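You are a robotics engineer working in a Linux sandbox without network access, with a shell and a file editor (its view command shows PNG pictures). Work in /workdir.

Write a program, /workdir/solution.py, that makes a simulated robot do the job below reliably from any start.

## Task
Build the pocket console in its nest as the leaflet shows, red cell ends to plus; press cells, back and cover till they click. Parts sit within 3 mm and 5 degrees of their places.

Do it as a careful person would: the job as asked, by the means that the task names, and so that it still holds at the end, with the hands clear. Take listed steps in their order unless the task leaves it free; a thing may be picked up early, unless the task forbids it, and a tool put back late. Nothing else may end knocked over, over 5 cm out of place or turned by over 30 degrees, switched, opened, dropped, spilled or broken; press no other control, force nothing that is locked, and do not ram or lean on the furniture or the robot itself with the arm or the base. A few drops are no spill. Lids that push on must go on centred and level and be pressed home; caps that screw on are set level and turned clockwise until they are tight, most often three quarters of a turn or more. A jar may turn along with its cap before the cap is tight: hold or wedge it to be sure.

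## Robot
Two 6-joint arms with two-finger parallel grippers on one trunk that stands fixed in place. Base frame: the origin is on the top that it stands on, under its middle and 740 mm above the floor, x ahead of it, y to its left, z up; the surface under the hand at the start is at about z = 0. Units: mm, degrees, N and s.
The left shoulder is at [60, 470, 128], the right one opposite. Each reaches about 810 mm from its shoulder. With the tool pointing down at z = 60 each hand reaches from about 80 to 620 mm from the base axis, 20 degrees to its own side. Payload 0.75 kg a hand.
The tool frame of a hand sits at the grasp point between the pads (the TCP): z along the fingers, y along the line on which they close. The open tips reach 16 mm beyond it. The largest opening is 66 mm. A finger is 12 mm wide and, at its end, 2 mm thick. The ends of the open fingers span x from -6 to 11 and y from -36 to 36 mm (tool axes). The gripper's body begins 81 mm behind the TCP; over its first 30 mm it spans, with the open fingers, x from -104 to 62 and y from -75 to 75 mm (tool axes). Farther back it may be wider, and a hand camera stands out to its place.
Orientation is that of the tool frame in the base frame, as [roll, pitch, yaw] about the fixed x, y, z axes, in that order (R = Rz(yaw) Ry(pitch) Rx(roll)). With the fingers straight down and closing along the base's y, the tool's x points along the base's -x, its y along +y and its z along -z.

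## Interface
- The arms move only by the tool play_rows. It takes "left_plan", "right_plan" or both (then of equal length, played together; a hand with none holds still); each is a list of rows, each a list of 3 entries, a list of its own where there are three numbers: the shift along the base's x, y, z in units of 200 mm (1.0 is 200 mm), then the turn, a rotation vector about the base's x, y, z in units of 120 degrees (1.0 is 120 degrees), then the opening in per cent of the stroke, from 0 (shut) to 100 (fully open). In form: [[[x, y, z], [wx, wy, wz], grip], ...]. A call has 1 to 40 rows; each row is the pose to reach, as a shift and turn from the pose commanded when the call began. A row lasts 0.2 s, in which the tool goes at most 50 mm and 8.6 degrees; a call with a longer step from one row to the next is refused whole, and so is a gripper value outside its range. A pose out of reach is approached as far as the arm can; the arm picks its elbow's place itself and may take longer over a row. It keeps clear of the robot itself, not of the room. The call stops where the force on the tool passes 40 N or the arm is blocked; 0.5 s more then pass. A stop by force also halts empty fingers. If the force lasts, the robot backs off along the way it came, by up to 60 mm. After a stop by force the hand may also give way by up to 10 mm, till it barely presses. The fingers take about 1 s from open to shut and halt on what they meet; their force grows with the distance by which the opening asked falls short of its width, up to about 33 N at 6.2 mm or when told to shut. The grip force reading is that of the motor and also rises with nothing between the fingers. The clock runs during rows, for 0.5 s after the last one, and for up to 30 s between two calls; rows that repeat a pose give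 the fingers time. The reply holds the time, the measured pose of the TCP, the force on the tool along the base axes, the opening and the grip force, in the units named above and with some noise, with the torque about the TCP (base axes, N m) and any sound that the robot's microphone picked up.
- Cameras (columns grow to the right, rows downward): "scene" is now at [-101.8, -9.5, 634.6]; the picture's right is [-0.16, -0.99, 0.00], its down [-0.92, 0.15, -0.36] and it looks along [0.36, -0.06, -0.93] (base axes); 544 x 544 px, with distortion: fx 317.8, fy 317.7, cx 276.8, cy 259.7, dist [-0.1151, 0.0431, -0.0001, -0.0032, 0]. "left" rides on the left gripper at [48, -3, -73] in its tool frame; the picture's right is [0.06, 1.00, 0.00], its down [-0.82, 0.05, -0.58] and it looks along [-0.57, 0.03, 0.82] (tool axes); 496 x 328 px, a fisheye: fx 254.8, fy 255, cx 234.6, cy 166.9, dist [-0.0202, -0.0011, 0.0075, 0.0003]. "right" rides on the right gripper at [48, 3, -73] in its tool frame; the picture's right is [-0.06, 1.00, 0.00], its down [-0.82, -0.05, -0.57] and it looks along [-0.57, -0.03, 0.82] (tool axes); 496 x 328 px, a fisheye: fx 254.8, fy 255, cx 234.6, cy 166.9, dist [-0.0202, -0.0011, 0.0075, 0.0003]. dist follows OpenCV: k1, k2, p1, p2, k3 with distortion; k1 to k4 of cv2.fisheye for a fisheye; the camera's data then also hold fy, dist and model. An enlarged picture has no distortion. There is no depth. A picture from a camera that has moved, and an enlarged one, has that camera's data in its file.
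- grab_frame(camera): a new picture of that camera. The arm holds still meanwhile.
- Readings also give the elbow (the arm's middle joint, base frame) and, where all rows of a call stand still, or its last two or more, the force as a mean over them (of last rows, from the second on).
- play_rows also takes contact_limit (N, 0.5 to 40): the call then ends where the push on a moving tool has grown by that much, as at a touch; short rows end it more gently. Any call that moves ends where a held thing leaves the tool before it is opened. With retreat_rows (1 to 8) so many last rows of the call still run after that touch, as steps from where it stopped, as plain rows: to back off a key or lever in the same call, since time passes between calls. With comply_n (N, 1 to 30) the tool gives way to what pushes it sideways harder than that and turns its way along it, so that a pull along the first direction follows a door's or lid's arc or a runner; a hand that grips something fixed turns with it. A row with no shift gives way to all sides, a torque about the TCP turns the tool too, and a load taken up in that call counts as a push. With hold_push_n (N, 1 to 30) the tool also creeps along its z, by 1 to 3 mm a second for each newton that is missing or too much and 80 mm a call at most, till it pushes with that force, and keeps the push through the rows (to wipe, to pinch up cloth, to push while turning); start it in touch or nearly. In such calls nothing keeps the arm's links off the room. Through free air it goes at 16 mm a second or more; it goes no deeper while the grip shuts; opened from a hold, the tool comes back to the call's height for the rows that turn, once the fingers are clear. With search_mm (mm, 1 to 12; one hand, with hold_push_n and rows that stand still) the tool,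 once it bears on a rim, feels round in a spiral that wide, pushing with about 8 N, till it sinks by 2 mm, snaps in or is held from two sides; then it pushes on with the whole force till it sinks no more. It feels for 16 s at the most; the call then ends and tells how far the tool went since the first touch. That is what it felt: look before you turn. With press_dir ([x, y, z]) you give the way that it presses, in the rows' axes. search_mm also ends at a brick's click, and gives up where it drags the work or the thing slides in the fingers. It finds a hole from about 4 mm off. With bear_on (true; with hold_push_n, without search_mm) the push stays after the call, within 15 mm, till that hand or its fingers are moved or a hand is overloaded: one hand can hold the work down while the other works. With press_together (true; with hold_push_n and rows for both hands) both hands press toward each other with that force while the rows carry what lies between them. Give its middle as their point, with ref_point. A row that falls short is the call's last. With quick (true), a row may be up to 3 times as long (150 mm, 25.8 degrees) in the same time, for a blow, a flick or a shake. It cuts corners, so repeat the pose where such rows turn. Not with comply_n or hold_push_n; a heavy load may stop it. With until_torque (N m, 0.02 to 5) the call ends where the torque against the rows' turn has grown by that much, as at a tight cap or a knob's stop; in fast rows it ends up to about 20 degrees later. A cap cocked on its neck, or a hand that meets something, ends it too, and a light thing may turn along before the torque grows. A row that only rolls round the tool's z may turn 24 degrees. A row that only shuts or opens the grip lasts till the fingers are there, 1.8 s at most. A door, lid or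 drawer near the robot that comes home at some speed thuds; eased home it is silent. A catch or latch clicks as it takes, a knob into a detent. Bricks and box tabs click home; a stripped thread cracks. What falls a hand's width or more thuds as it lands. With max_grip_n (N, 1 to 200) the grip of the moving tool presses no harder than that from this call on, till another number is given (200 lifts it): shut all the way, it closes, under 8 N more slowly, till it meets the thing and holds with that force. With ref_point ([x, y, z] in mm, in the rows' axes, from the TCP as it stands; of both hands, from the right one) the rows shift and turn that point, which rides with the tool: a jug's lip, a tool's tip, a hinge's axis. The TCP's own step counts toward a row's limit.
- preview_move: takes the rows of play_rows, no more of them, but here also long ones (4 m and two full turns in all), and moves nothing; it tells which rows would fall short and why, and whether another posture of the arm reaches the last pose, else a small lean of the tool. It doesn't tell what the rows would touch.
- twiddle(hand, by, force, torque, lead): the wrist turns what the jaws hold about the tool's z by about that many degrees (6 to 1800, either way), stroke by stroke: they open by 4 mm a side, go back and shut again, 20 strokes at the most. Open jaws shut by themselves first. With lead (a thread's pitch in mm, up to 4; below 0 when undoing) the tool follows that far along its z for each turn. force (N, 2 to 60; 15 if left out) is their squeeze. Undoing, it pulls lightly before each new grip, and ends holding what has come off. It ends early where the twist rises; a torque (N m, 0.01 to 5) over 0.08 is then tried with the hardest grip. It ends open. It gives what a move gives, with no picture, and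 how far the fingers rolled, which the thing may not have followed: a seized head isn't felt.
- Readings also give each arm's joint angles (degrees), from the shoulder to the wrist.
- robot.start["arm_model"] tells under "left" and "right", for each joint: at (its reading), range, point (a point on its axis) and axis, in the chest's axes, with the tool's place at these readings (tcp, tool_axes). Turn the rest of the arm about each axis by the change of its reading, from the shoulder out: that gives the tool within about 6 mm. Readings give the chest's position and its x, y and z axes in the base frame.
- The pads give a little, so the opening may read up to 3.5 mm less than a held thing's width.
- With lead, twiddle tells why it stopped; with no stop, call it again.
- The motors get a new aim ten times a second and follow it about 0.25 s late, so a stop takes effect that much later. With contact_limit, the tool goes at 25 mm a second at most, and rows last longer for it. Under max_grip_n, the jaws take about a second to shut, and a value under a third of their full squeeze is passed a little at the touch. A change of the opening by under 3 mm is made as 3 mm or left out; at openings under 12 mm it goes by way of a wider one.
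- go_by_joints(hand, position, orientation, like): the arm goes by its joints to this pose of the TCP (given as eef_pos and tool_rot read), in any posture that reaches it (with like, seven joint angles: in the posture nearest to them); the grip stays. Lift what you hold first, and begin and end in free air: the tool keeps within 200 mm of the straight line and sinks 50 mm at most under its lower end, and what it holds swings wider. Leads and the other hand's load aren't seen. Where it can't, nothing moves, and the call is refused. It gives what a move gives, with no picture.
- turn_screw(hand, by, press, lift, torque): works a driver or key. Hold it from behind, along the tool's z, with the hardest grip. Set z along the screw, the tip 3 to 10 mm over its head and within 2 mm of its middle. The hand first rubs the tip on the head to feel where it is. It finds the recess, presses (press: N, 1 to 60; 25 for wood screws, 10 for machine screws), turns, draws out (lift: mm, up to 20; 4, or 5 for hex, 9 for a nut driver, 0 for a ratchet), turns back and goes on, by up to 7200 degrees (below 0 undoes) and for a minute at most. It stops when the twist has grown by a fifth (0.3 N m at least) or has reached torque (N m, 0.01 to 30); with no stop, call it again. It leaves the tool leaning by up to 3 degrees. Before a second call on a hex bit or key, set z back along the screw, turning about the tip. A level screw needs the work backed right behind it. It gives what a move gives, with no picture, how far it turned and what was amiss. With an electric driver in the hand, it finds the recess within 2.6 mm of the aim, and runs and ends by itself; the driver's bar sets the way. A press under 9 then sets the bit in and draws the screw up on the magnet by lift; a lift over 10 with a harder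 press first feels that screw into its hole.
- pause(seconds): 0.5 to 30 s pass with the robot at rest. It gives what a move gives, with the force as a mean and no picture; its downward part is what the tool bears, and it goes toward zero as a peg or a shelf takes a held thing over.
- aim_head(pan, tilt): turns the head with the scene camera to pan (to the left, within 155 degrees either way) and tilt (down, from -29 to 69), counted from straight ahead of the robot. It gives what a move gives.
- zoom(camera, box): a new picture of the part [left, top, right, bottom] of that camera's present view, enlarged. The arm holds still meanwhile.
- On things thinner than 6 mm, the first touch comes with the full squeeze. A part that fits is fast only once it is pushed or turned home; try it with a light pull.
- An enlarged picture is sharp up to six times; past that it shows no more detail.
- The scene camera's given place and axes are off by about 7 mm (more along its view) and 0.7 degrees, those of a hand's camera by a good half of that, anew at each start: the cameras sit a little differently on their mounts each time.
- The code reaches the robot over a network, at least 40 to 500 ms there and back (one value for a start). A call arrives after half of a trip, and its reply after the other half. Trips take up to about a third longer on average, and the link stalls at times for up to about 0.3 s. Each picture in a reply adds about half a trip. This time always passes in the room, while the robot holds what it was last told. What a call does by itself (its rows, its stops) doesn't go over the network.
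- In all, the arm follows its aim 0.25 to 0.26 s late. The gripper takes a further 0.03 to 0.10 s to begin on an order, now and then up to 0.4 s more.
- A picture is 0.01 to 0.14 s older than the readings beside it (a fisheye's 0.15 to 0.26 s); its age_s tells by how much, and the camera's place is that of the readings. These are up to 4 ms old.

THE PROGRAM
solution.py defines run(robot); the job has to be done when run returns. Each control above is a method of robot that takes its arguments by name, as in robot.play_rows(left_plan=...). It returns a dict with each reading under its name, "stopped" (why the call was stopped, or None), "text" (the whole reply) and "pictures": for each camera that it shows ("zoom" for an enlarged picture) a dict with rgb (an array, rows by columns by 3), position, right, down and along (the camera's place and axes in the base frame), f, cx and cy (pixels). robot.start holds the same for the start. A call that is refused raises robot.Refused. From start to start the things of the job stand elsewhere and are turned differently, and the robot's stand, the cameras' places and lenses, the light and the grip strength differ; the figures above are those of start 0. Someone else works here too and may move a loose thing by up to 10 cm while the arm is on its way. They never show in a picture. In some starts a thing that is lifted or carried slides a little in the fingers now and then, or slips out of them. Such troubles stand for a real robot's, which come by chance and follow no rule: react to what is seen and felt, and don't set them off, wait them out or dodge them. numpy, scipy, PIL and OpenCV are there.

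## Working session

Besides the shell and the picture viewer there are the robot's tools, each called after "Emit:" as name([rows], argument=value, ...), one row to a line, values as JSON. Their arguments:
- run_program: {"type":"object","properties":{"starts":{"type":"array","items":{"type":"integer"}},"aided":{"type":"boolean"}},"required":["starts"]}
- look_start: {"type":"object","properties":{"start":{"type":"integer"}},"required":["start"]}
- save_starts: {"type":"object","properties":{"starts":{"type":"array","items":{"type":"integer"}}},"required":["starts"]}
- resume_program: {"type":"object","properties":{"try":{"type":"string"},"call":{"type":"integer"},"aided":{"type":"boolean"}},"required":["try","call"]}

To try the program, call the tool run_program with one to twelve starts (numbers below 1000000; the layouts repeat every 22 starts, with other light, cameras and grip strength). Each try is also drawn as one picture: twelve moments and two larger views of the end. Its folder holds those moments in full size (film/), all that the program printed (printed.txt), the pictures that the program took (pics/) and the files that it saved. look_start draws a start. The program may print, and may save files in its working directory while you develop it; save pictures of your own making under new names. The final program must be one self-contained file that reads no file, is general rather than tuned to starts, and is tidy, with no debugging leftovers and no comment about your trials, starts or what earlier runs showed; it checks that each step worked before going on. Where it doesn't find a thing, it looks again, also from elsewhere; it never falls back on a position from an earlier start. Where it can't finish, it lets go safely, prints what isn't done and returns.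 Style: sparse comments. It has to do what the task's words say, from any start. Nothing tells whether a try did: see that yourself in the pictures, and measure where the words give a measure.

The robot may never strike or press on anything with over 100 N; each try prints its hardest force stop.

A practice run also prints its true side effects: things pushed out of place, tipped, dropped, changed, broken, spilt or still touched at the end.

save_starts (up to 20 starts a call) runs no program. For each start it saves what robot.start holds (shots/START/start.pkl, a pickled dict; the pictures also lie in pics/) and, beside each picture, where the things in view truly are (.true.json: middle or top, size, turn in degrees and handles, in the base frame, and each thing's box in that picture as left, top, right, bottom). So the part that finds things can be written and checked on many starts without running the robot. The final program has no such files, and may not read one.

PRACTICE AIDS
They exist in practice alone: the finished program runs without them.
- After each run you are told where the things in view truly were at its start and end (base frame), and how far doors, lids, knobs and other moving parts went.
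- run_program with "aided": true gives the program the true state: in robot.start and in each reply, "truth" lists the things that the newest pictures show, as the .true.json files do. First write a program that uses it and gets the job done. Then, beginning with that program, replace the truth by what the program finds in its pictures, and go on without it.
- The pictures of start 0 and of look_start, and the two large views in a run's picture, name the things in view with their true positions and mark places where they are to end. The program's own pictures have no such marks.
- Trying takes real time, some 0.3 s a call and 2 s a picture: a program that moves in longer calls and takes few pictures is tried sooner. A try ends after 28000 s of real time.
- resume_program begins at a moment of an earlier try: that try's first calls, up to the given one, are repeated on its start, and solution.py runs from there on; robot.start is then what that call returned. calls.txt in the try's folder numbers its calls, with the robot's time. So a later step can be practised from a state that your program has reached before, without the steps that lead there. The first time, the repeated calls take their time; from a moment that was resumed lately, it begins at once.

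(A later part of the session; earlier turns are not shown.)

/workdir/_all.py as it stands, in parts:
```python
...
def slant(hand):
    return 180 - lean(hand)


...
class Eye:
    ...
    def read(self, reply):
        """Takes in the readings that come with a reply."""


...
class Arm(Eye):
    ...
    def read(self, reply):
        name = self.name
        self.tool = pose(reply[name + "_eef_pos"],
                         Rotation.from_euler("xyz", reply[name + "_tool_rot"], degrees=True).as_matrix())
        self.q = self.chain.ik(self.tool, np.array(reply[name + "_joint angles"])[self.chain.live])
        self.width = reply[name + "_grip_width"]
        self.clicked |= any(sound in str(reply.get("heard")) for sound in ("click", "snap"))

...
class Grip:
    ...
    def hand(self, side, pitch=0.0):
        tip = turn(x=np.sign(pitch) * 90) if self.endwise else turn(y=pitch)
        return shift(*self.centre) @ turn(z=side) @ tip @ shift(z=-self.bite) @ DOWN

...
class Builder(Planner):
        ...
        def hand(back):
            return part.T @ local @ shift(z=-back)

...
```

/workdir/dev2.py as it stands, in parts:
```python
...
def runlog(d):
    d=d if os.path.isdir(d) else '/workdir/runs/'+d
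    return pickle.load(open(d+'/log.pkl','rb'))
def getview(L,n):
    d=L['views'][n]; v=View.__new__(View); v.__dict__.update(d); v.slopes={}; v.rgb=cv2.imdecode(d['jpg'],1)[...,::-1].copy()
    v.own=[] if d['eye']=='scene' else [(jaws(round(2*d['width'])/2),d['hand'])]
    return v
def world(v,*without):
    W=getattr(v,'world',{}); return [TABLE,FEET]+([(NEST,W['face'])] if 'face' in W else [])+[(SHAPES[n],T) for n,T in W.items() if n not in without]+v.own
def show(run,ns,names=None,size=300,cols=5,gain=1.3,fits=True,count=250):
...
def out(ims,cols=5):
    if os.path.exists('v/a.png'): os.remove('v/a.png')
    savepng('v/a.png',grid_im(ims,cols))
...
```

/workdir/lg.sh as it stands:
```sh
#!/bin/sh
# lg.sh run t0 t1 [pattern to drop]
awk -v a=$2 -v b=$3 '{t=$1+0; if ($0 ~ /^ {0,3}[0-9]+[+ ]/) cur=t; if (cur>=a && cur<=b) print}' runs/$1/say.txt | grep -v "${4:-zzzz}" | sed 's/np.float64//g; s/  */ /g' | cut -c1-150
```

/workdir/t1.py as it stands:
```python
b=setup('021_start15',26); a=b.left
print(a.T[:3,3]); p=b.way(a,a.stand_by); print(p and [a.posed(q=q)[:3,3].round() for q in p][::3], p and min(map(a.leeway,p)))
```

View /workdir/v/a.png

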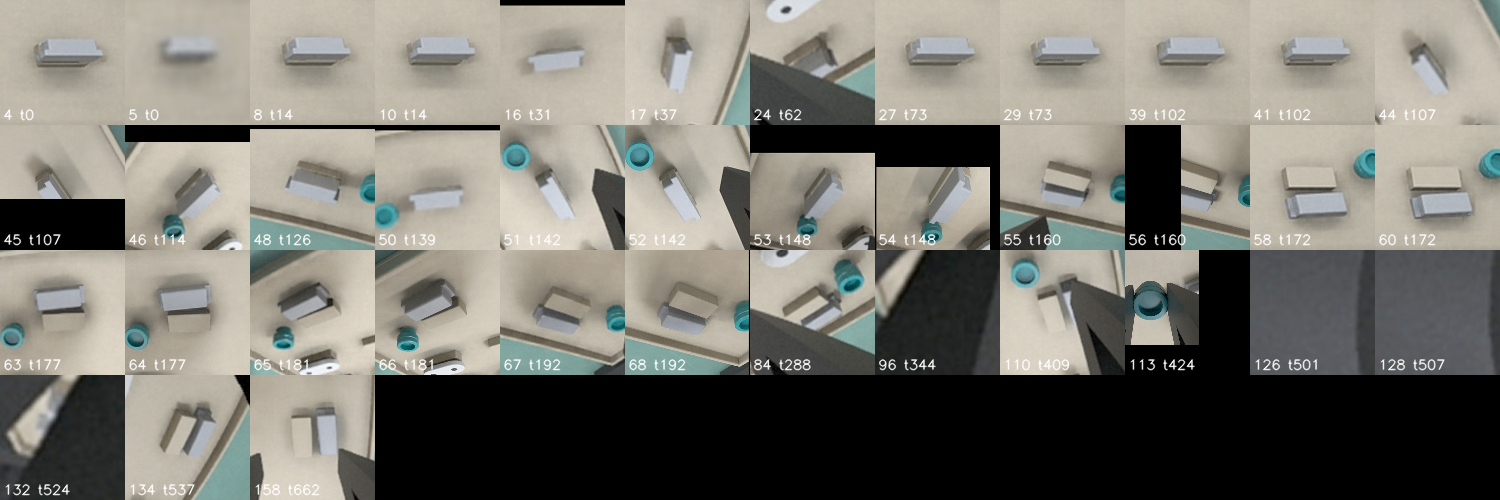

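```bash
cd /workdir && cat hb.py; cat > t2.py <<'E'
exec(open('dev2.py').read())
L=runlog('022_start5')
for n in (52,54,55):
    v=getview(L,n); print(n,v.t,v.hand[:3,3],'slant',slant(v.hand),'z axis',v.hand[:3,2],v.q)
for l in L['log']:
    if l['kind']=='read' and 140<=l['t']<=161: print(l['t'],l['T'][:3,3],l['q'],l['f'],l['stopped'])
print(v.world['key tray'][:3,3], v.world.get('right shoulder key')[:3,3])
E
python t2.py; ./lg.sh 022_start5 139 172; cat runs/022_start5/calls.txt | sed -n 1,140p | grep -n "" | sed -n '85,115p' | cut -c1-200
```

```text
_M=MOCK; _S=S; os.chdir('/workdir'); exec(open('dev2.py').read())
def setup(run,n):
    L=runlog(run); W=L['views'][n]['world']; b=Builder(_M)
    for f in (b.face,b.keys,b.boards):
        T=W[f.name]; b.calibration.enter(f,[*T[:3,3],heading(T)],[.1]*4); b.fixtures.append(f)
    for p in b.parts:
        if p.name in W: p.put(b.nearest(W[p.name][:3,3]),W[p.name]); p.known=True
    b.P={p.name:p for p in b.parts}
    return b
exec(open('t1.py').read())
52 142.2 [ 101.32 -322.59   31.84] slant 5.062139481722312 z axis [-0.04 -0.08 -1.  ] [ 73.21 -23.71 150.53   1.62  59.17  12.16]
54 148.2 [  92.66 -319.     31.75] slant 29.884957518790685 z axis [ 0.25 -0.43 -0.87] [ 94.9   -5.24 140.21 -11.98  74.43 160.94]
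55 159.7 [ 105.35 -323.47   35.02] slant 29.36489182671923 z axis [-0.43 -0.24 -0.87] [  55.75   -6.67  140.7    13.89   74.6  -161.28]
142.2 [ 101.15 -322.49   31.91] [ 73.21 -23.71 150.53   1.62  59.17  12.16] [0.4, -2.9, 1.6] None
148.2 [  92.71 -318.94   31.94] [ 94.9   -5.24 140.21 -11.98  74.43 160.94] [0.2, -4.0, 2.5] None
154.8 [  99.68 -319.63   33.89] [ 71.95  -3.55 137.23   3.71  75.14 -30.66] [2.2, 10.4, -5.5] None
159.7 [ 105.35 -323.47   35.02] [  55.75   -6.67  140.7    13.89   74.6  -161.28] [2.3, 2.1, -4.7] None
[ 142.44 -269.11    0.33] [  91.75 -298.78   10.33]
 142 #51 obs right key tray 0.89 246 [-0.18 0.17 0.14 -0.09 -0.3 0.07] [ 0.06 -0.12 -0.16]
 148 #53 obs right key tray 0.89 276 [ 0.05 0.17 0.25 -0.11 0.03 -0.05] [ 0.01 -0.19 -0.32]
 160 #55 obs right key tray 0.97 361 [ 0.24 -0.2 -0.3 -0.04 0.05 0.01] [-0.13 0.01 0. ]
 139+21 #56 study teal key [ 97.47 -327.25 10.28] [4] -> True
 172 #57 obs scene face 0.79 346 [ 0.16 -0.09 -0.2 -0.03 0.15 0.01] [-0.04 0.03 0.05]
 172 #58 obs scene key tray 0.73 372 [ 0.03 -0.16 -0.36 -0.02 -0.03 0.03] [-0.01 0.07 0.13]
 172 #59 obs scene board tray 0.91 369 [-0.09 0.1 0.2 -0.07 -0.11 -0.03] [ 0.04 -0.03 -0.02]
 160+13 #59 look_round [2] -> None
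 172+19 #68 study speaker [ 76.46 -294.36 10.29] [4] -> False
 160+58 #74 locate speaker [10] -> None
85:85 113.9 s play_rows
86:86 113.9 s grab_frame
87:87 114.1 s zoom
88:88 114.3 s preview_move
89:89 120.5 s play_rows
90:90 125.5 s play_rows
91:91 125.5 s grab_frame
92:92 125.7 s zoom
93:93 130.3 s preview_move
94:94 136.3 s play_rows
95:95 138.8 s play_rows
96:96 138.9 s grab_frame
97:97 139.2 s preview_move
98:98 142.2 s play_rows
99:99 142.2 s grab_frame
100:100 142.4 s zoom
101:101 142.6 s preview_move
102:102 148.2 s play_rows
103:103 148.2 s grab_frame
104:104 148.3 s zoom
105:105 148.6 s preview_move
106:106 154.8 s play_rows
107:107 159.7 s play_rows
108:108 159.8 s grab_frame
109:109 159.9 s zoom
110:110 164.2 s preview_move
111:111 170.0 s play_rows
112:112 172.3 s play_rows
113:113 172.4 s zoom
114:114 172.5 s zoom
115:115 172.7 s zoom
```

```bash
cd /workdir && ./lg.sh 022_start15 1150 99999 "creep\|align" | tail -60; ls runs/022_start15 runs/022_start15/film
```

```text
1153 #225 obs left board tray 0.96 186 [ 0.01 0.71 -0.4 0.23 -0.4 0.2 ] [-0.06 -0.19 0.04]
1158+7 #226 guide <44.8 139.1 12.1 l170> [6] -> -0.74 [-0.13 -1.48 0.74] [-0.3 0.2 -0.2]
 in hand #227 True [0.91, 0.93] [0.03 0.11 0. 0.01 0.12 0.04] at [-1.55 0.11 -2.39] hold z -2.39 w 9.4
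1166+4 #227 guide <45.0 140.5 16.4 l171> [3] -> -1.59 [-0.04 1.08 -1.59] [-1.1 0.2 -0.1]
1187 #229 obs left face 0.88 202 [ 0.11 -0.54 0.5 0.17 0.73 0.06] [-0.14 0.22 -0.37]
 in hand #231 True [0.95, 0.87] [ 0.03 0.01 -0.06 -0.02 0.09 -0.12] at [-1.45 0.03 -2.52] hold z -2.39 w 9.4
1192 #232 obs left face 0.86 187 [ 0.3 -0.14 -0.28 0.25 0.77 -0. ] [-0.31 0.24 -0.08]
 in hand #234 True [0.97, 0.96] [ 0. -0.04 -0.04 -0.01 -0.03 -0.07] at [-1.45 -0.01 -2.57] hold z -2.39 w 9.4
 EXTRA {'heard': 'snap'} None
 TEXT heard: snap
1203+15 #234 guide <155.4 -27.5 37.9 l170> [13] -> -0.34 [-0.2 0.56 0.34] [ 0.4 0.4 -0.2]
1218+6 #234 let_go left board [5] -> None
1172+52 #234 seat left <-13.0 0.0 7.3 l0> [31] -> None
1227 #235 obs left face 0.93 152 [-0.65 -0.33 -0.06 0.43 0.38 0.12] [ 0.17 0.38 -0.06]
1231 #237 obs left face 0.79 116 [ 0.13 0.09 -0.02 0.21 0.12 0.03] [ 0.02 0.19 -0.05]
1231 #238 SITS near cell [1.1 0.1] [ 0.9 -0.6 -0.3 -0.4 0. 0.1] 0.76 C
1231+0 #238 choose_grasp left back [0] -> (grip57.8/10 <0.0 0.0 8.0 l180> 66)
1236 #239 obs left board tray 0.9 251 [-0.49 0.28 0.19 -0.37 -0.19 0.14] [ 0.22 -0.03 0.02]
1244+7 #240 guide <204.1 198.4 12.5 l180> [6] -> 0.24 [-0. -0.33 -0.24] [0.2 0.2 0.3]
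 in hand #241 True [0.93, 0.94] [-0.06 -0.17 -0.31 -0.16 0.1 -0.07] at [-0.3 -0.17 -0.48] hold z -0.17 w 57.4
1252+5 #241 guide <204.0 198.6 17.6 l180> [4] -> -0.54 [ 0.11 -0.21 -0.54] [-1.1 -0.4 -0. ]
1231+28 #241 pick left back [19] -> None
 in hand #242 True [0.9, 0.91] [0.05 0.08 0.03 0.11 0.18 0.01] at [-0.25 -0.09 -0.45] hold z -0.17 w 57.4
 EXTRA {} stopped in row 20 (left hand): the held thing left the tool; the commanded pose is now the measured one
1259+6 #242 seat left <0.0 0.0 31.8 l0> [1] -> !! the left arm was stopped: stopped in row 20 (left hand): the held thing left the tool; the commanded
1231+34 #242 attempt back [20] -> !! the left arm was stopped: stopped in row 20 (left hand): the held thing left the tool; the commanded pose is now 
1265+4 #242 recover [3] -> None
1269+4 #247 look_round [1] -> !! the face was not found
1273+11 #247 recover [1] -> None
1284+0 #251 look_round [0] -> !! the face was not found
1284+10 #251 recover [1] -> None
1293+0 #255 look_round [0] -> !! the face was not found
1293+9 #255 recover [1] -> None
1302+0 #259 look_round [0] -> !! the face was not found
 WALL 1944 cpu 152
1231+71 #259fit_in back [27] -> !! the face was not found
GAVE UP back the face was not found
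runs/022_start15:
calls.txt
film
film.png
log.pkl
pics
printed.txt
say.txt
solution.py

runs/022_start15/film:
00_0s.png
01_33s.png
02_81s.png
03_151s.png
04_248s.png
05_390s.png
06_537s.png
07_734s.png
08_905s.png
09_1115s.png
10_1274s.png
11_1308s.png
```

```bash
cd /workdir && ./lg.sh 022_start11 900 99999 "creep\|align\|obs\|EXTRA" | grep -v "guide\|in hand\|let_go\|choose" | tail -90 | cut -c1-130
```

```text
 921+28 #180 seat right <-3.0 -50.0 24.9 l0> [15] -> None
 955 #184 SITS round pad [0.6 0.7] [ 0.2 0.6 0.7 0.1 -0.1 0.1] 0.9 
 960+32 #191 calibrate left [6] -> None
 992+26 #194 pick left board [15] -> None
1019+39 #199 seat left <0.0 0.0 33.3 l0> [23] -> None
1064 #203 SITS board [0.8 1. ] [ 0.8 -0.2 1. -0.5 0.1 -0.2] 0.88 
 955+109#203 attempt board [47] -> True
 WALL 1362 cpu 106
 955+109#203fit_in board [47] -> None
1064+23 #206 pick left far cell [13] -> None
1088+44 #213 seat left <13.0 0.0 7.3 l0> [28] -> None
1138 #217 SITS far cell [0.3 1.1] [ 0.1 0.2 1.1 0. -0. 0.3] 0.95 
 TEXT heard: snap
 push [-0.09 0.2 0. -0. 0. -0. ] z 45.92 f [ 2.1 -6.5 13.6] True
 push [-0.02 0.08 -0.1 -0.1 0.01 -0.01] z 45.82 f [ 4.8 -13.1 20.6] True
 push [ 0.03 0.07 0.03 -0.01 -0.1 -0.01] z 45.85 f [ 2.6 -7.4 23.9] True
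1138+29 #217 press left far cell [19] -> None
1173 #221 SITS far cell [1.8 1.7] [-0.7 1.7 1.7 -0. 0. 0.6] 0.83 C
1064+108#221 attempt far cell [64] -> True
 WALL 1699 cpu 110
1064+108#221fit_in far cell [64] -> None
1173+26 #224 pick left near cell [13] -> None
 TEXT heard: snap
1199+50 #231 seat left <-13.0 0.0 7.3 l0> [29] -> None
1255 #235 SITS near cell [0.6 1.1] [ 0.5 -0.3 1.1 -0.1 0. -0.1] 0.94 C
1173+82 #235 attempt near cell [44] -> True
 WALL 1894 cpu 113
1173+82 #235fit_in near cell [44] -> None
1255+25 #238 pick left back [15] -> None
 TEXT heard: snap
1280+39 #244 seat left <0.0 0.0 31.8 l0> [21] -> None
1325 #248 SITS back [0.4 2.1] [ 0.4 -0.1 2.1 -0.2 0.1 -0. ] 0.95 C
 push [-0. 0. -0. -0. 0. -0.] z 50.36 f [0.6 3.1 9.4] True
 push [-0.08 0.07 -0.16 -0.01 -0.1 -0.01] z 50.2 f [ 1.6 -6.5 19.7] True
 push [-0. 0. -0. 0. 0. 0.] z 50.2 f [-0.5 1.9 20.2] True
1325+22 #248 press left back [15] -> None
1354 #252 SITS back [0.4 1.9] [ 0.4 -0.1 1.9 -0.2 0.1 0.1] 0.96 C
1255+99 #252 attempt back [55] -> True
 WALL 2090 cpu 116
1255+99 #252fit_in back [55] -> None
1354+24 #255 pick left cover [14] -> None
1378+35 #260 seat left <0.4 -0.1 45.5 l0> [21] -> None
1419 #264 SITS cover [0.9 2.1] [ 0.9 0.2 2.1 -0. 0.1 0.2] 0.96 
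 push [ 0. 0.1 -0.1 0. 0. -0. ] z 54.59 f [-1. 3.6 9.5] False
 push [ 0.1 0. -0.2 0. 0. -0. ] z 54.39 f [ 1.6 -6.2 18.6] False
 push [ 0.02 -0.03 -0.06 -0.01 -0.1 -0. ] z 54.33 f [-0.5 2. 19.4] False
 TEXT heard: snap
 push [-0.34 0.34 -1.04 0.01 0.11 -0.02] z 53.29 f [ 2.5 -6.1 27.6] True
1419+24 #264 press left cover [17] -> None
1450 #268 SITS cover [0.6 0.8] [ 0.5 0.3 0.8 -0. 0.1 0.1] 0.95 C
1354+96 #268 attempt cover [56] -> True
 WALL 2299 cpu 120
1354+96 #268fit_in cover [56] -> None
```

```bash
cd /workdir && cat > t2.py <<'E'
exec(open('dev2.py').read())
L=runlog('022_start15')
ims=show(L,[243,244,245],size=480,fits=False)
out(ims,3)
for l in L['log']:
    if l['kind']=='fit' and 243 in l['views']: print(l['name'],round(l['score'],2),int(l['count']),l['T'][:3,3])
E
python t2.py; cat src/d_shape.py | sed -n 120,311p
```

```text
face 0.46 294 [169.06 -29.06   0.02]
face 0.47 296 [168.12 -28.61   1.04]
face 0.49 299 [168.72 -28.76   0.12]
face 0.44 253 [168.53 -28.5    0.45]
face 0.48 295 [169.01 -28.67  -0.2 ]
face 0.46 312 [168.74 -28.73   0.13]
face 0.49 304 [168.44 -28.69   0.41]
face 0.42 160 [167.03 -28.58   2.95]
face 0.5 301 [168.64 -28.64   0.09]
face 0.48 314 [168.87 -28.88   0.06]
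face 0.47 302 [168.14 -28.59   1.03]
# ---------------------------------------------------------------- fitting models to edges

class Trace:
    """Points on a model's edges that a view should show, with the colour step expected across each."""

    def __init__(self, view, shape, T, others=(), count=500):
        self.view = view
        eye = view.T[:3, 3]
        a, b, n1, n2 = shape.edges.transpose(1, 0, 2)
        toward = apply(inv(T), eye) - (a + b) / 2
        f1, f2 = np.sum(n1 * toward, 1) > 0, np.sum(n2 * toward, 1) > 0
        sharp = np.sum(n1 * n2, 1) < 0.85
        usable = np.where(sharp, f1 | f2 | shape.hollow, (f1 != f2) & ~shape.hollow)
        reach = np.linalg.norm(np.cross(b - a, unit(toward)), axis=1) / np.linalg.norm(toward, axis=1)
        ends = np.cumsum(reach * view.f[0] * usable)
        at = np.arange(1.0, ends[-1], max(2.5, ends[-1] / 12000))
        edge = np.searchsorted(ends, at)
        part = (ends[edge] - at) / (ends - np.r_[0, ends[:-1]])[edge]
        points = a[edge] + (b - a)[edge] * part[:, None]
        local = apply(inv(view.T) @ T, points)
        keep = np.flatnonzero(view.inside(view.pixel(local), 4) & (local[:, 2] > 15))
        self.spacing = max(2.5, ends[-1] / 12000) * max(1.0, len(keep) / 2 / count)
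        if len(keep) > 2 * count:
            keep = keep[np.linspace(0, len(keep) - 1, 2 * count).astype(int)]
        self.edge, self.part, self.points = edge[keep], part[keep], points[keep]
        self.tangents = unit(b - a)[self.edge]
        self.step = self.hue = np.zeros((len(keep), 3))
        self.weight = self.loose = np.ones(len(keep))
        if not len(keep):
            return
        px, normal = self.place(T)
        world = apply(T, self.points)
        rays = np.vstack([unit(world - eye), view.rays(px + 1.2 * normal), view.rays(px - 1.2 * normal)])
        distance, colour, owner = cast([(shape, T), *others], eye, rays)
        distance, colour, owner = distance.reshape(3, -1), colour.reshape(3, -1, 3), owner.reshape(3, -1)
        own = np.linalg.norm(world - eye, axis=1)
        step = colour[1] - colour[2]
        size = np.linalg.norm(step, axis=1)
        drop = np.abs(np.minimum(distance[1], 1e4) - np.minimum(distance[2], 1e4)) > 1.5 + 6 * own / view.f[0]
        touches = (np.abs(distance[1:] - own) < 0.6 + 5 * own / view.f[0]) & (owner[1:] == 0)
        covered = ((distance[1:] < own - 1.0) & (owner[1:] > 0)).any(0)
        plain = size < 12
        self.step = np.nan_to_num(unit(step)) * ~plain[:, None]
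        shade = colour[1:].mean(2, keepdims=True)
        hue = np.subtract(*colour[1:] / shade)
        tinted = np.linalg.norm(hue, axis=1) > 0.08
        mean = unit(np.add(*colour[1:] / shade))
        self.hue = np.nan_to_num(unit(hue - mean * np.sum(hue * mean, 1, keepdims=True))) * tinted[:, None]
        shaded = ~tinted & (np.abs(np.log(shade[0] / shade[1])[:, 0]) < 0.55)
        self.loose = np.where(self.step.any(1), 0.4 * shaded, 0.7)
        self.weight = np.where(plain, 0.4, np.where(shaded, 0.55, np.clip(np.nan_to_num(size, nan=70) / 70, 0.6, 1.0)))
        self.select((distance[0] > own - 0.35) & touches.any(0) & ~covered & (~plain | drop))

    def select(self, keep):
        for name in ("edge", "part", "points", "tangents", "step", "hue", "loose", "weight"):
            setattr(self, name, getattr(self, name)[keep])

    def place(self, T):
        M = inv(self.view.T) @ T
        px = self.view.pixel(apply(M, self.points))
        along = unit(self.view.pixel(apply(M, self.points + 0.1 * self.tangents)) - px)
        return px, np.c_[-along[:, 1], along[:, 0]]

    def response(self, px, normal, offsets, blur=0.0):
        """The strength of the expected edge at offsets (points, n, 2) from each point."""
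        at = (px[:, None] + offsets).astype(np.float32)
        gx, gy = (cv2.remap(g, at, None, cv2.INTER_LINEAR) for g in self.view.gradients(blur))
        g = gx * normal[:, None, :1] + gy * normal[:, None, 1:]
        size = np.linalg.norm(g, axis=2)
        aligned = size / (np.sqrt(np.sum(gx ** 2 + gy ** 2, 2)) + 0.3)
        signed = np.maximum(np.einsum("pnc,pc->pn", g, self.step), 0) ** 2 / (size + 1e-6)
        tinted = 1.5 * np.einsum("pnc,pc->pn", g, self.hue)
        return np.max([signed, tinted, self.loose[:, None] * size], 0) * aligned ** 2

    def evidence(self, T, offsets, blur, fineness):
        """How much the picture speaks for the model when that is moved by each of the offsets."""
        r = self.response(*self.place(T), offsets[None], blur)
        return self.weight @ (r / (r + 5.0) - 0.3) * self.spacing / fineness

    def match(self, T, reach):
        """Finds the edge across each point, within reach pixels."""
        px, normal = self.place(T)
        s = np.arange(-np.ceil(reach) - 1, np.ceil(reach) + 1.5)
        r = self.response(px, normal, s[None, :, None] * normal[:, None])
        peak = (r[:, 1:-1] >= r[:, :-2]) & (r[:, 1:-1] > r[:, 2:])
        k = 1 + np.argmax(peak * np.sqrt(r[:, 1:-1]) * np.exp(-0.7 * (s[1:-1] / reach) ** 2), 1)
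        i = np.arange(len(k))
        before, here, after = r[i, k - 1], r[i, k], r[i, k + 1]
        off = s[k] + np.clip(0.5 * (after - before) / np.maximum(2 * here - before - after, 1e-6), -0.5, 0.5)
        self.normal, self.found = normal, px + off[:, None] * normal
        self.strength = np.clip((here - 0.8) / 2.0, 0, 1) * peak[i, k - 1]
        return off

    def misses(self, T):
        return np.sum((self.view.project(apply(T, self.points)) - self.found) * self.normal, 1)

    def slopes(self, T):
        px = self.view.project(apply(T, self.points) + 0.01 * np.eye(4, 3)[:, None])
        return np.sum((px[:3] - px[3]) * self.normal, 2).T / 0.01


def trace_in(view, shape, T, others, count):
    """A trace that is drawn more densely if little of the model shows."""
    trace = Trace(view, shape, T, others, count)
    return trace if len(trace.points) > count / 3 else Trace(view, shape, T, others, 4 * count)


def scale(view, point):
    """Pixels per millimetre at a point."""
    return view.f[0] / np.linalg.norm(point - view.T[:3, 3])


class Fit:
    """A pose with the share of the model's edges that agree, and the covariance about its centre."""

    def __init__(self, T, score=0.0, count=0, doubt=None, centre=None, evidence=-np.inf):
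        self.T, self.score, self.count, self.doubt, self.centre, self.evidence = T, score, count, doubt, centre, evidence


def fit(views, shape, T, others=(), reach=2.0, spread=(5, 5, 5, 5, 5, 5), prior=None, axes=np.eye(3),
        centre=None, slack=0.03, count=400, rounds=12):
    """Moves a model onto the edges in the views.

    spread is how far (mm and degrees, along axes) it may be from prior, slack how far each view may be off.
    others are the bodies round it, or a function that gives them for a view.
    """
    prior = T if prior is None else prior
    middle = shape.middle if centre is None else np.asarray(centre, float)
    around = others if callable(others) else lambda view: others
    to_middle, frame = shift(*middle), block_diag(axes, axes)
    stiffness = [frame @ np.diag(1.0 / np.square(spread)) @ frame.T]
    for view in views:
        sight = apply(T, middle) - view.T[:3, 3]
        stiffness.append(np.linalg.inv(slack ** 2 * np.eye(3) + np.outer(sight, sight) * (0.06 / shape.size) ** 2))
    stiffness, offsets = block_diag(*stiffness), np.zeros((len(views), 3))
    traces, traced_at = {}, None
    for number in range(rounds):
        moved = np.inf if traced_at is None else np.abs(gap(traced_at, T) * np.repeat([1, shape.size / 57], 3)).max()
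        if moved > 0.8 or (number == 6 and moved > 0.2):
            traces = {k: trace_in(v, shape, shift(*offsets[k]) @ T, around(v), count) for k, v in enumerate(views)}
            traces, traced_at = {k: t for k, t in traces.items() if len(t.points) > 5}, T
        if not traces:
            return Fit(T)
        rows = []
        for k, trace in traces.items():
            seen = shift(*offsets[k]) @ T
            span = max(reach * scale(trace.view, apply(T, trace.points.mean(0))), 2.5)
            trace.match(seen, span)
            J = np.zeros((len(trace.points), len(stiffness)))
            J[:, 6 + 3 * k:9 + 3 * k] = J[:, :3] = trace.slopes(seen)
            J[:, 3:6] = np.radians(np.cross((trace.points - middle) @ T[:3, :3].T, J[:, :3]))
            weight = trace.weight * trace.strength * min(1.0, 150 / len(J)) / max(1.0, span / 5) ** 2
            rows.append((J, trace.misses(seen), weight, np.full(len(J), span)))
        J, miss, weight, span = (np.concatenate(column) for column in zip(*rows))
        off, d = np.r_[gap(prior @ to_middle, T @ to_middle), offsets.ravel()], np.zeros(len(stiffness))
        for soft in (1.0, 0.5, 0.3, 0.3):
            w = weight / (1 + ((miss + J @ d) / (soft * span)) ** 2) ** 2
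            H = stiffness + J.T @ (J * w[:, None])
            d = -np.linalg.solve(H, stiffness @ off + J.T @ (w * miss))
        T, offsets = nudge(T @ to_middle, d[:6]) @ inv(to_middle), offsets + d[6:].reshape(-1, 3)
        if span.max() <= 2.5 and np.abs(d).max() < 0.03:
            break
        reach *= 0.6
    agree = total = evidence = 0.0
    for k, trace in traces.items():
        fineness = scale(trace.view, apply(T, middle))
        near = max(1.2, 0.18 * fineness)
        close = np.abs(trace.match(shift(*offsets[k]) @ T, near + 1.3)) < near
        agree += trace.weight @ (trace.strength * close)
        total += trace.weight.sum()
        evidence += trace.weight @ (trace.strength * close - 0.45) * trace.spacing / fineness
    return Fit(T, agree / total, total, np.linalg.inv(H)[:6, :6], apply(T, middle), evidence)


def slide(view, shape, T, others=(), reach=15.0, turns=(0,), count=200, steps=14):
    """Tries a model at shifts across the view, and turned about the upright; gives the best pose and its evidence."""
    trace, best = Trace(view, shape, T, others, count), (T, -np.inf)
    if len(trace.points) < 6:
        return T, 0.0
    middle = apply(T, trace.points.mean(0))
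    fineness = scale(view, middle)
    grid = np.linspace(-1, 1, 2 * int(np.clip(reach * fineness / 2, 2, steps)) + 1) * reach * fineness
    offsets = np.array(list(product(grid, grid)))
    for angle in turns:
        turned = shift(*middle) @ turn(z=angle) @ shift(*-middle) @ T
        evidence = trace.evidence(turned, offsets, round(grid[1] - grid[0]) * 0.45, fineness)
        k = np.argmax(evidence)
        if evidence[k] > best[1]:
            at = view.project(middle)
            eye, swing = view.T[:3, 3], between(*view.rays([at, at + offsets[k]]))
            best = shift(*(eye + swing @ (middle - eye) - middle)) @ turned, evidence[k]
    return best
```

View /workdir/v/a.png

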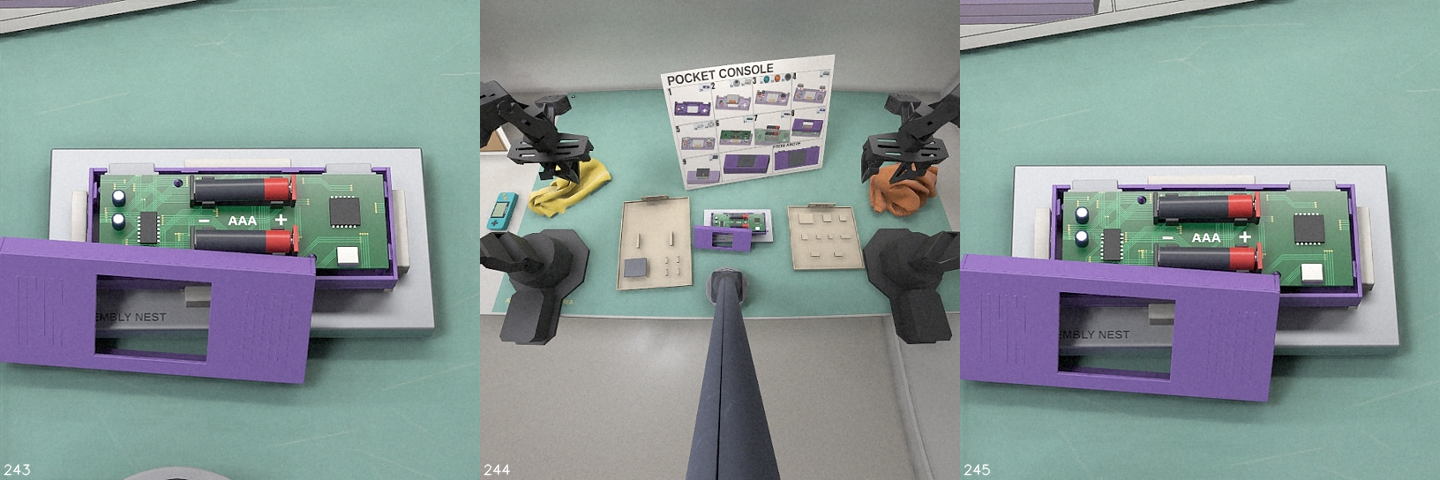

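```bash
cd /workdir && cp -r src snap/c9 && cat ed.py && cat > t2.py <<'E'
exec(open('dev2.py').read())
import collections
for run in ('022_start3','022_start7','022_start12'):
    L=runlog(run); D=collections.defaultdict(list)
    R=[l for l in L['log'] if l['kind']=='read']
    for l in R:
        if l['opening']>0: D[l['arm'],round(l['opening'])].append(l['w']-l['opening'])
    print(run,[(k[1],round(np.median(v),1),round(min(v),1)) for k,v in sorted(D.items())])
import glob
f=sorted(glob.glob('runs/022_start7/pics/*.json'))[20]; print(f,open(f).read()[:600])
E
python t2.py; grep -n "def grab_frame\|def zoom\|def pic\|position" mock.py | head -20
```

```text
def rep(f,a,b,n=1):
    p='/workdir/src/'+f; s=open(p).read()
    assert s.count(a)>=1, (f,a[:60])
    assert n==0 or s.count(a)==n, (f,s.count(a),a[:60])
    open(p,'w').write(s.replace(a,b))
def span(f,a,z,b):
    """replaces from the start of a up to (not including) z"""
    p='/workdir/src/'+f; s=open(p).read(); i=s.index(a); j=s.index(z,i) if z else len(s)
    open(p,'w').write(s[:i]+b+s[j:])
022_start3 [(24, np.float64(-0.3), -0.3), (50, np.float64(-1.2), -1.2), (56, np.float64(0.1), -0.5), (66, np.float64(-0.1), -16.4), (16, np.float64(1.8), -0.5), (17, np.float64(0.0), -0.4), (18, np.float64(-0.2), -0.2), (20, np.float64(0.4), 0.4), (21, np.float64(-0.3), -0.3), (22, np.float64(0.0), -0.2), (23, np.float64(0.3), 0.3), (24, np.float64(-0.3), -0.3), (25, np.float64(-0.2), -0.2), (30, np.float64(0.7), -0.4), (31, np.float64(0.1), 0.1), (33, np.float64(-0.4), -0.4), (34, np.float64(0.0), 0.0), (35, np.float64(-0.2), -0.2), (37, np.float64(0.0), -0.4), (47, np.float64(0.4), -0.4), (58, np.float64(0.5), 0.5), (62, np.float64(0.2), 0.2), (66, np.float64(-0.1), -0.5)]
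022_start7 [(14, np.float64(0.3), -0.4), (18, np.float64(0.3), 0.3), (20, np.float64(0.1), 0.1), (22, np.float64(0.3), 0.3), (24, np.float64(-0.8), -0.8), (32, np.float64(-0.7), -0.7), (49, np.float64(-0.3), -0.6), (50, np.float64(-0.1), -0.1), (54, np.float64(0.2), 0.2), (56, np.float64(0.1), 0.1), (58, np.float64(0.0), 0.0), (66, np.float64(0.0), -0.3), (16, np.float64(-0.2), -0.5), (20, np.float64(0.3), 0.1), (21, np.float64(0.2), 0.1), (22, np.float64(0.6), 0.6), (23, np.float64(-0.4), -0.4), (24, np.float64(0.2), -0.4), (30, np.float64(-0.2), -0.2), (33, np.float64(-0.5), -0.5), (34, np.float64(-1.1), -1.1), (35, np.float64(0.3), 0.3), (37, np.float64(-0.1), -0.4), (47, np.float64(-0.2), -0.2), (58, np.float64(0.0), 0.0), (62, np.float64(0.0), 0.0), (66, np.float64(0.0), -0.6)]
022_start12 [(14, np.float64(0.0), -0.7), (18, np.float64(0.2), -0.1), (20, np.float64(0.0), 0.0), (22, np.float64(0.4), 0.4), (24, np.float64(-0.9), -0.9), (32, np.float64(-0.4), -1.1), (49, np.float64(-0.4), -0.4), (50, np.float64(-0.1), -0.6), (54, np.float64(-0.4), -0.4), (56, np.float64(1.0), 0.2), (58, np.float64(0.0), 0.0), (66, np.float64(-0.2), -0.5), (16, np.float64(-0.4), -1.2), (20, np.float64(0.3), 0.3), (21, np.float64(-0.2), -0.5), (22, np.float64(0.1), 0.1), (23, np.float64(0.1), 0.1), (24, np.float64(-0.6), -0.6), (25, np.float64(0.5), 0.5), (30, np.float64(1.4), 1.2), (32, np.float64(0.2), 0.2), (33, np.float64(0.0), -0.2), (34, np.float64(-0.2), -0.2), (35, np.float64(-0.2), -0.4), (37, np.float64(-0.3), -0.3), (47, np.float64(-0.2), -0.2), (58, np.float64(1.0), 1.0), (62, np.float64(0.1), 0.1), (66, np.float64(-0.2), -0.5)]
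runs/022_start7/pics/035_right.json {"position": [142.0, -392.9, 147.2], "right": [-0.9992, 0.0361, 0.0121], "down": [0.0315, 0.6078, 0.7934], "along": [0.0213, 0.7933, -0.6086], "f": 254.8, "cx": 234.6, "cy": 166.9, "fy": 255.0, "dist": [-0.0202, -0.0011, 0.0075, 0.0003], "model": "fisheye", "age_s": 0.164}
66:    def go_by_joints(s,hand,position,orientation,like):
67:        a=s.A[hand]; a.cmd=pose(position,Rotation.from_euler('xyz',orientation,degrees=True).as_matrix()); s.t+=1; return s.reply()
106:            d=dict(rgb=np.zeros((N,N,3)),f=f,cx=-lo[0]*f,cy=-lo[1]*f,right=d['right'],down=d['down'],along=d['along'],position=d['position']); v=View(d)
111:        d.update(position=T0[:3,3],right=T0[:3,0],down=T0[:3,1],along=T0[:3,2]); return d
112:    def grab_frame(s,camera): return s.reply(pictures={camera:s.render(camera)})
113:    def zoom(s,camera,box): json.dumps(box); return s.reply(pictures={'zoom':s.render(camera,box)})
```

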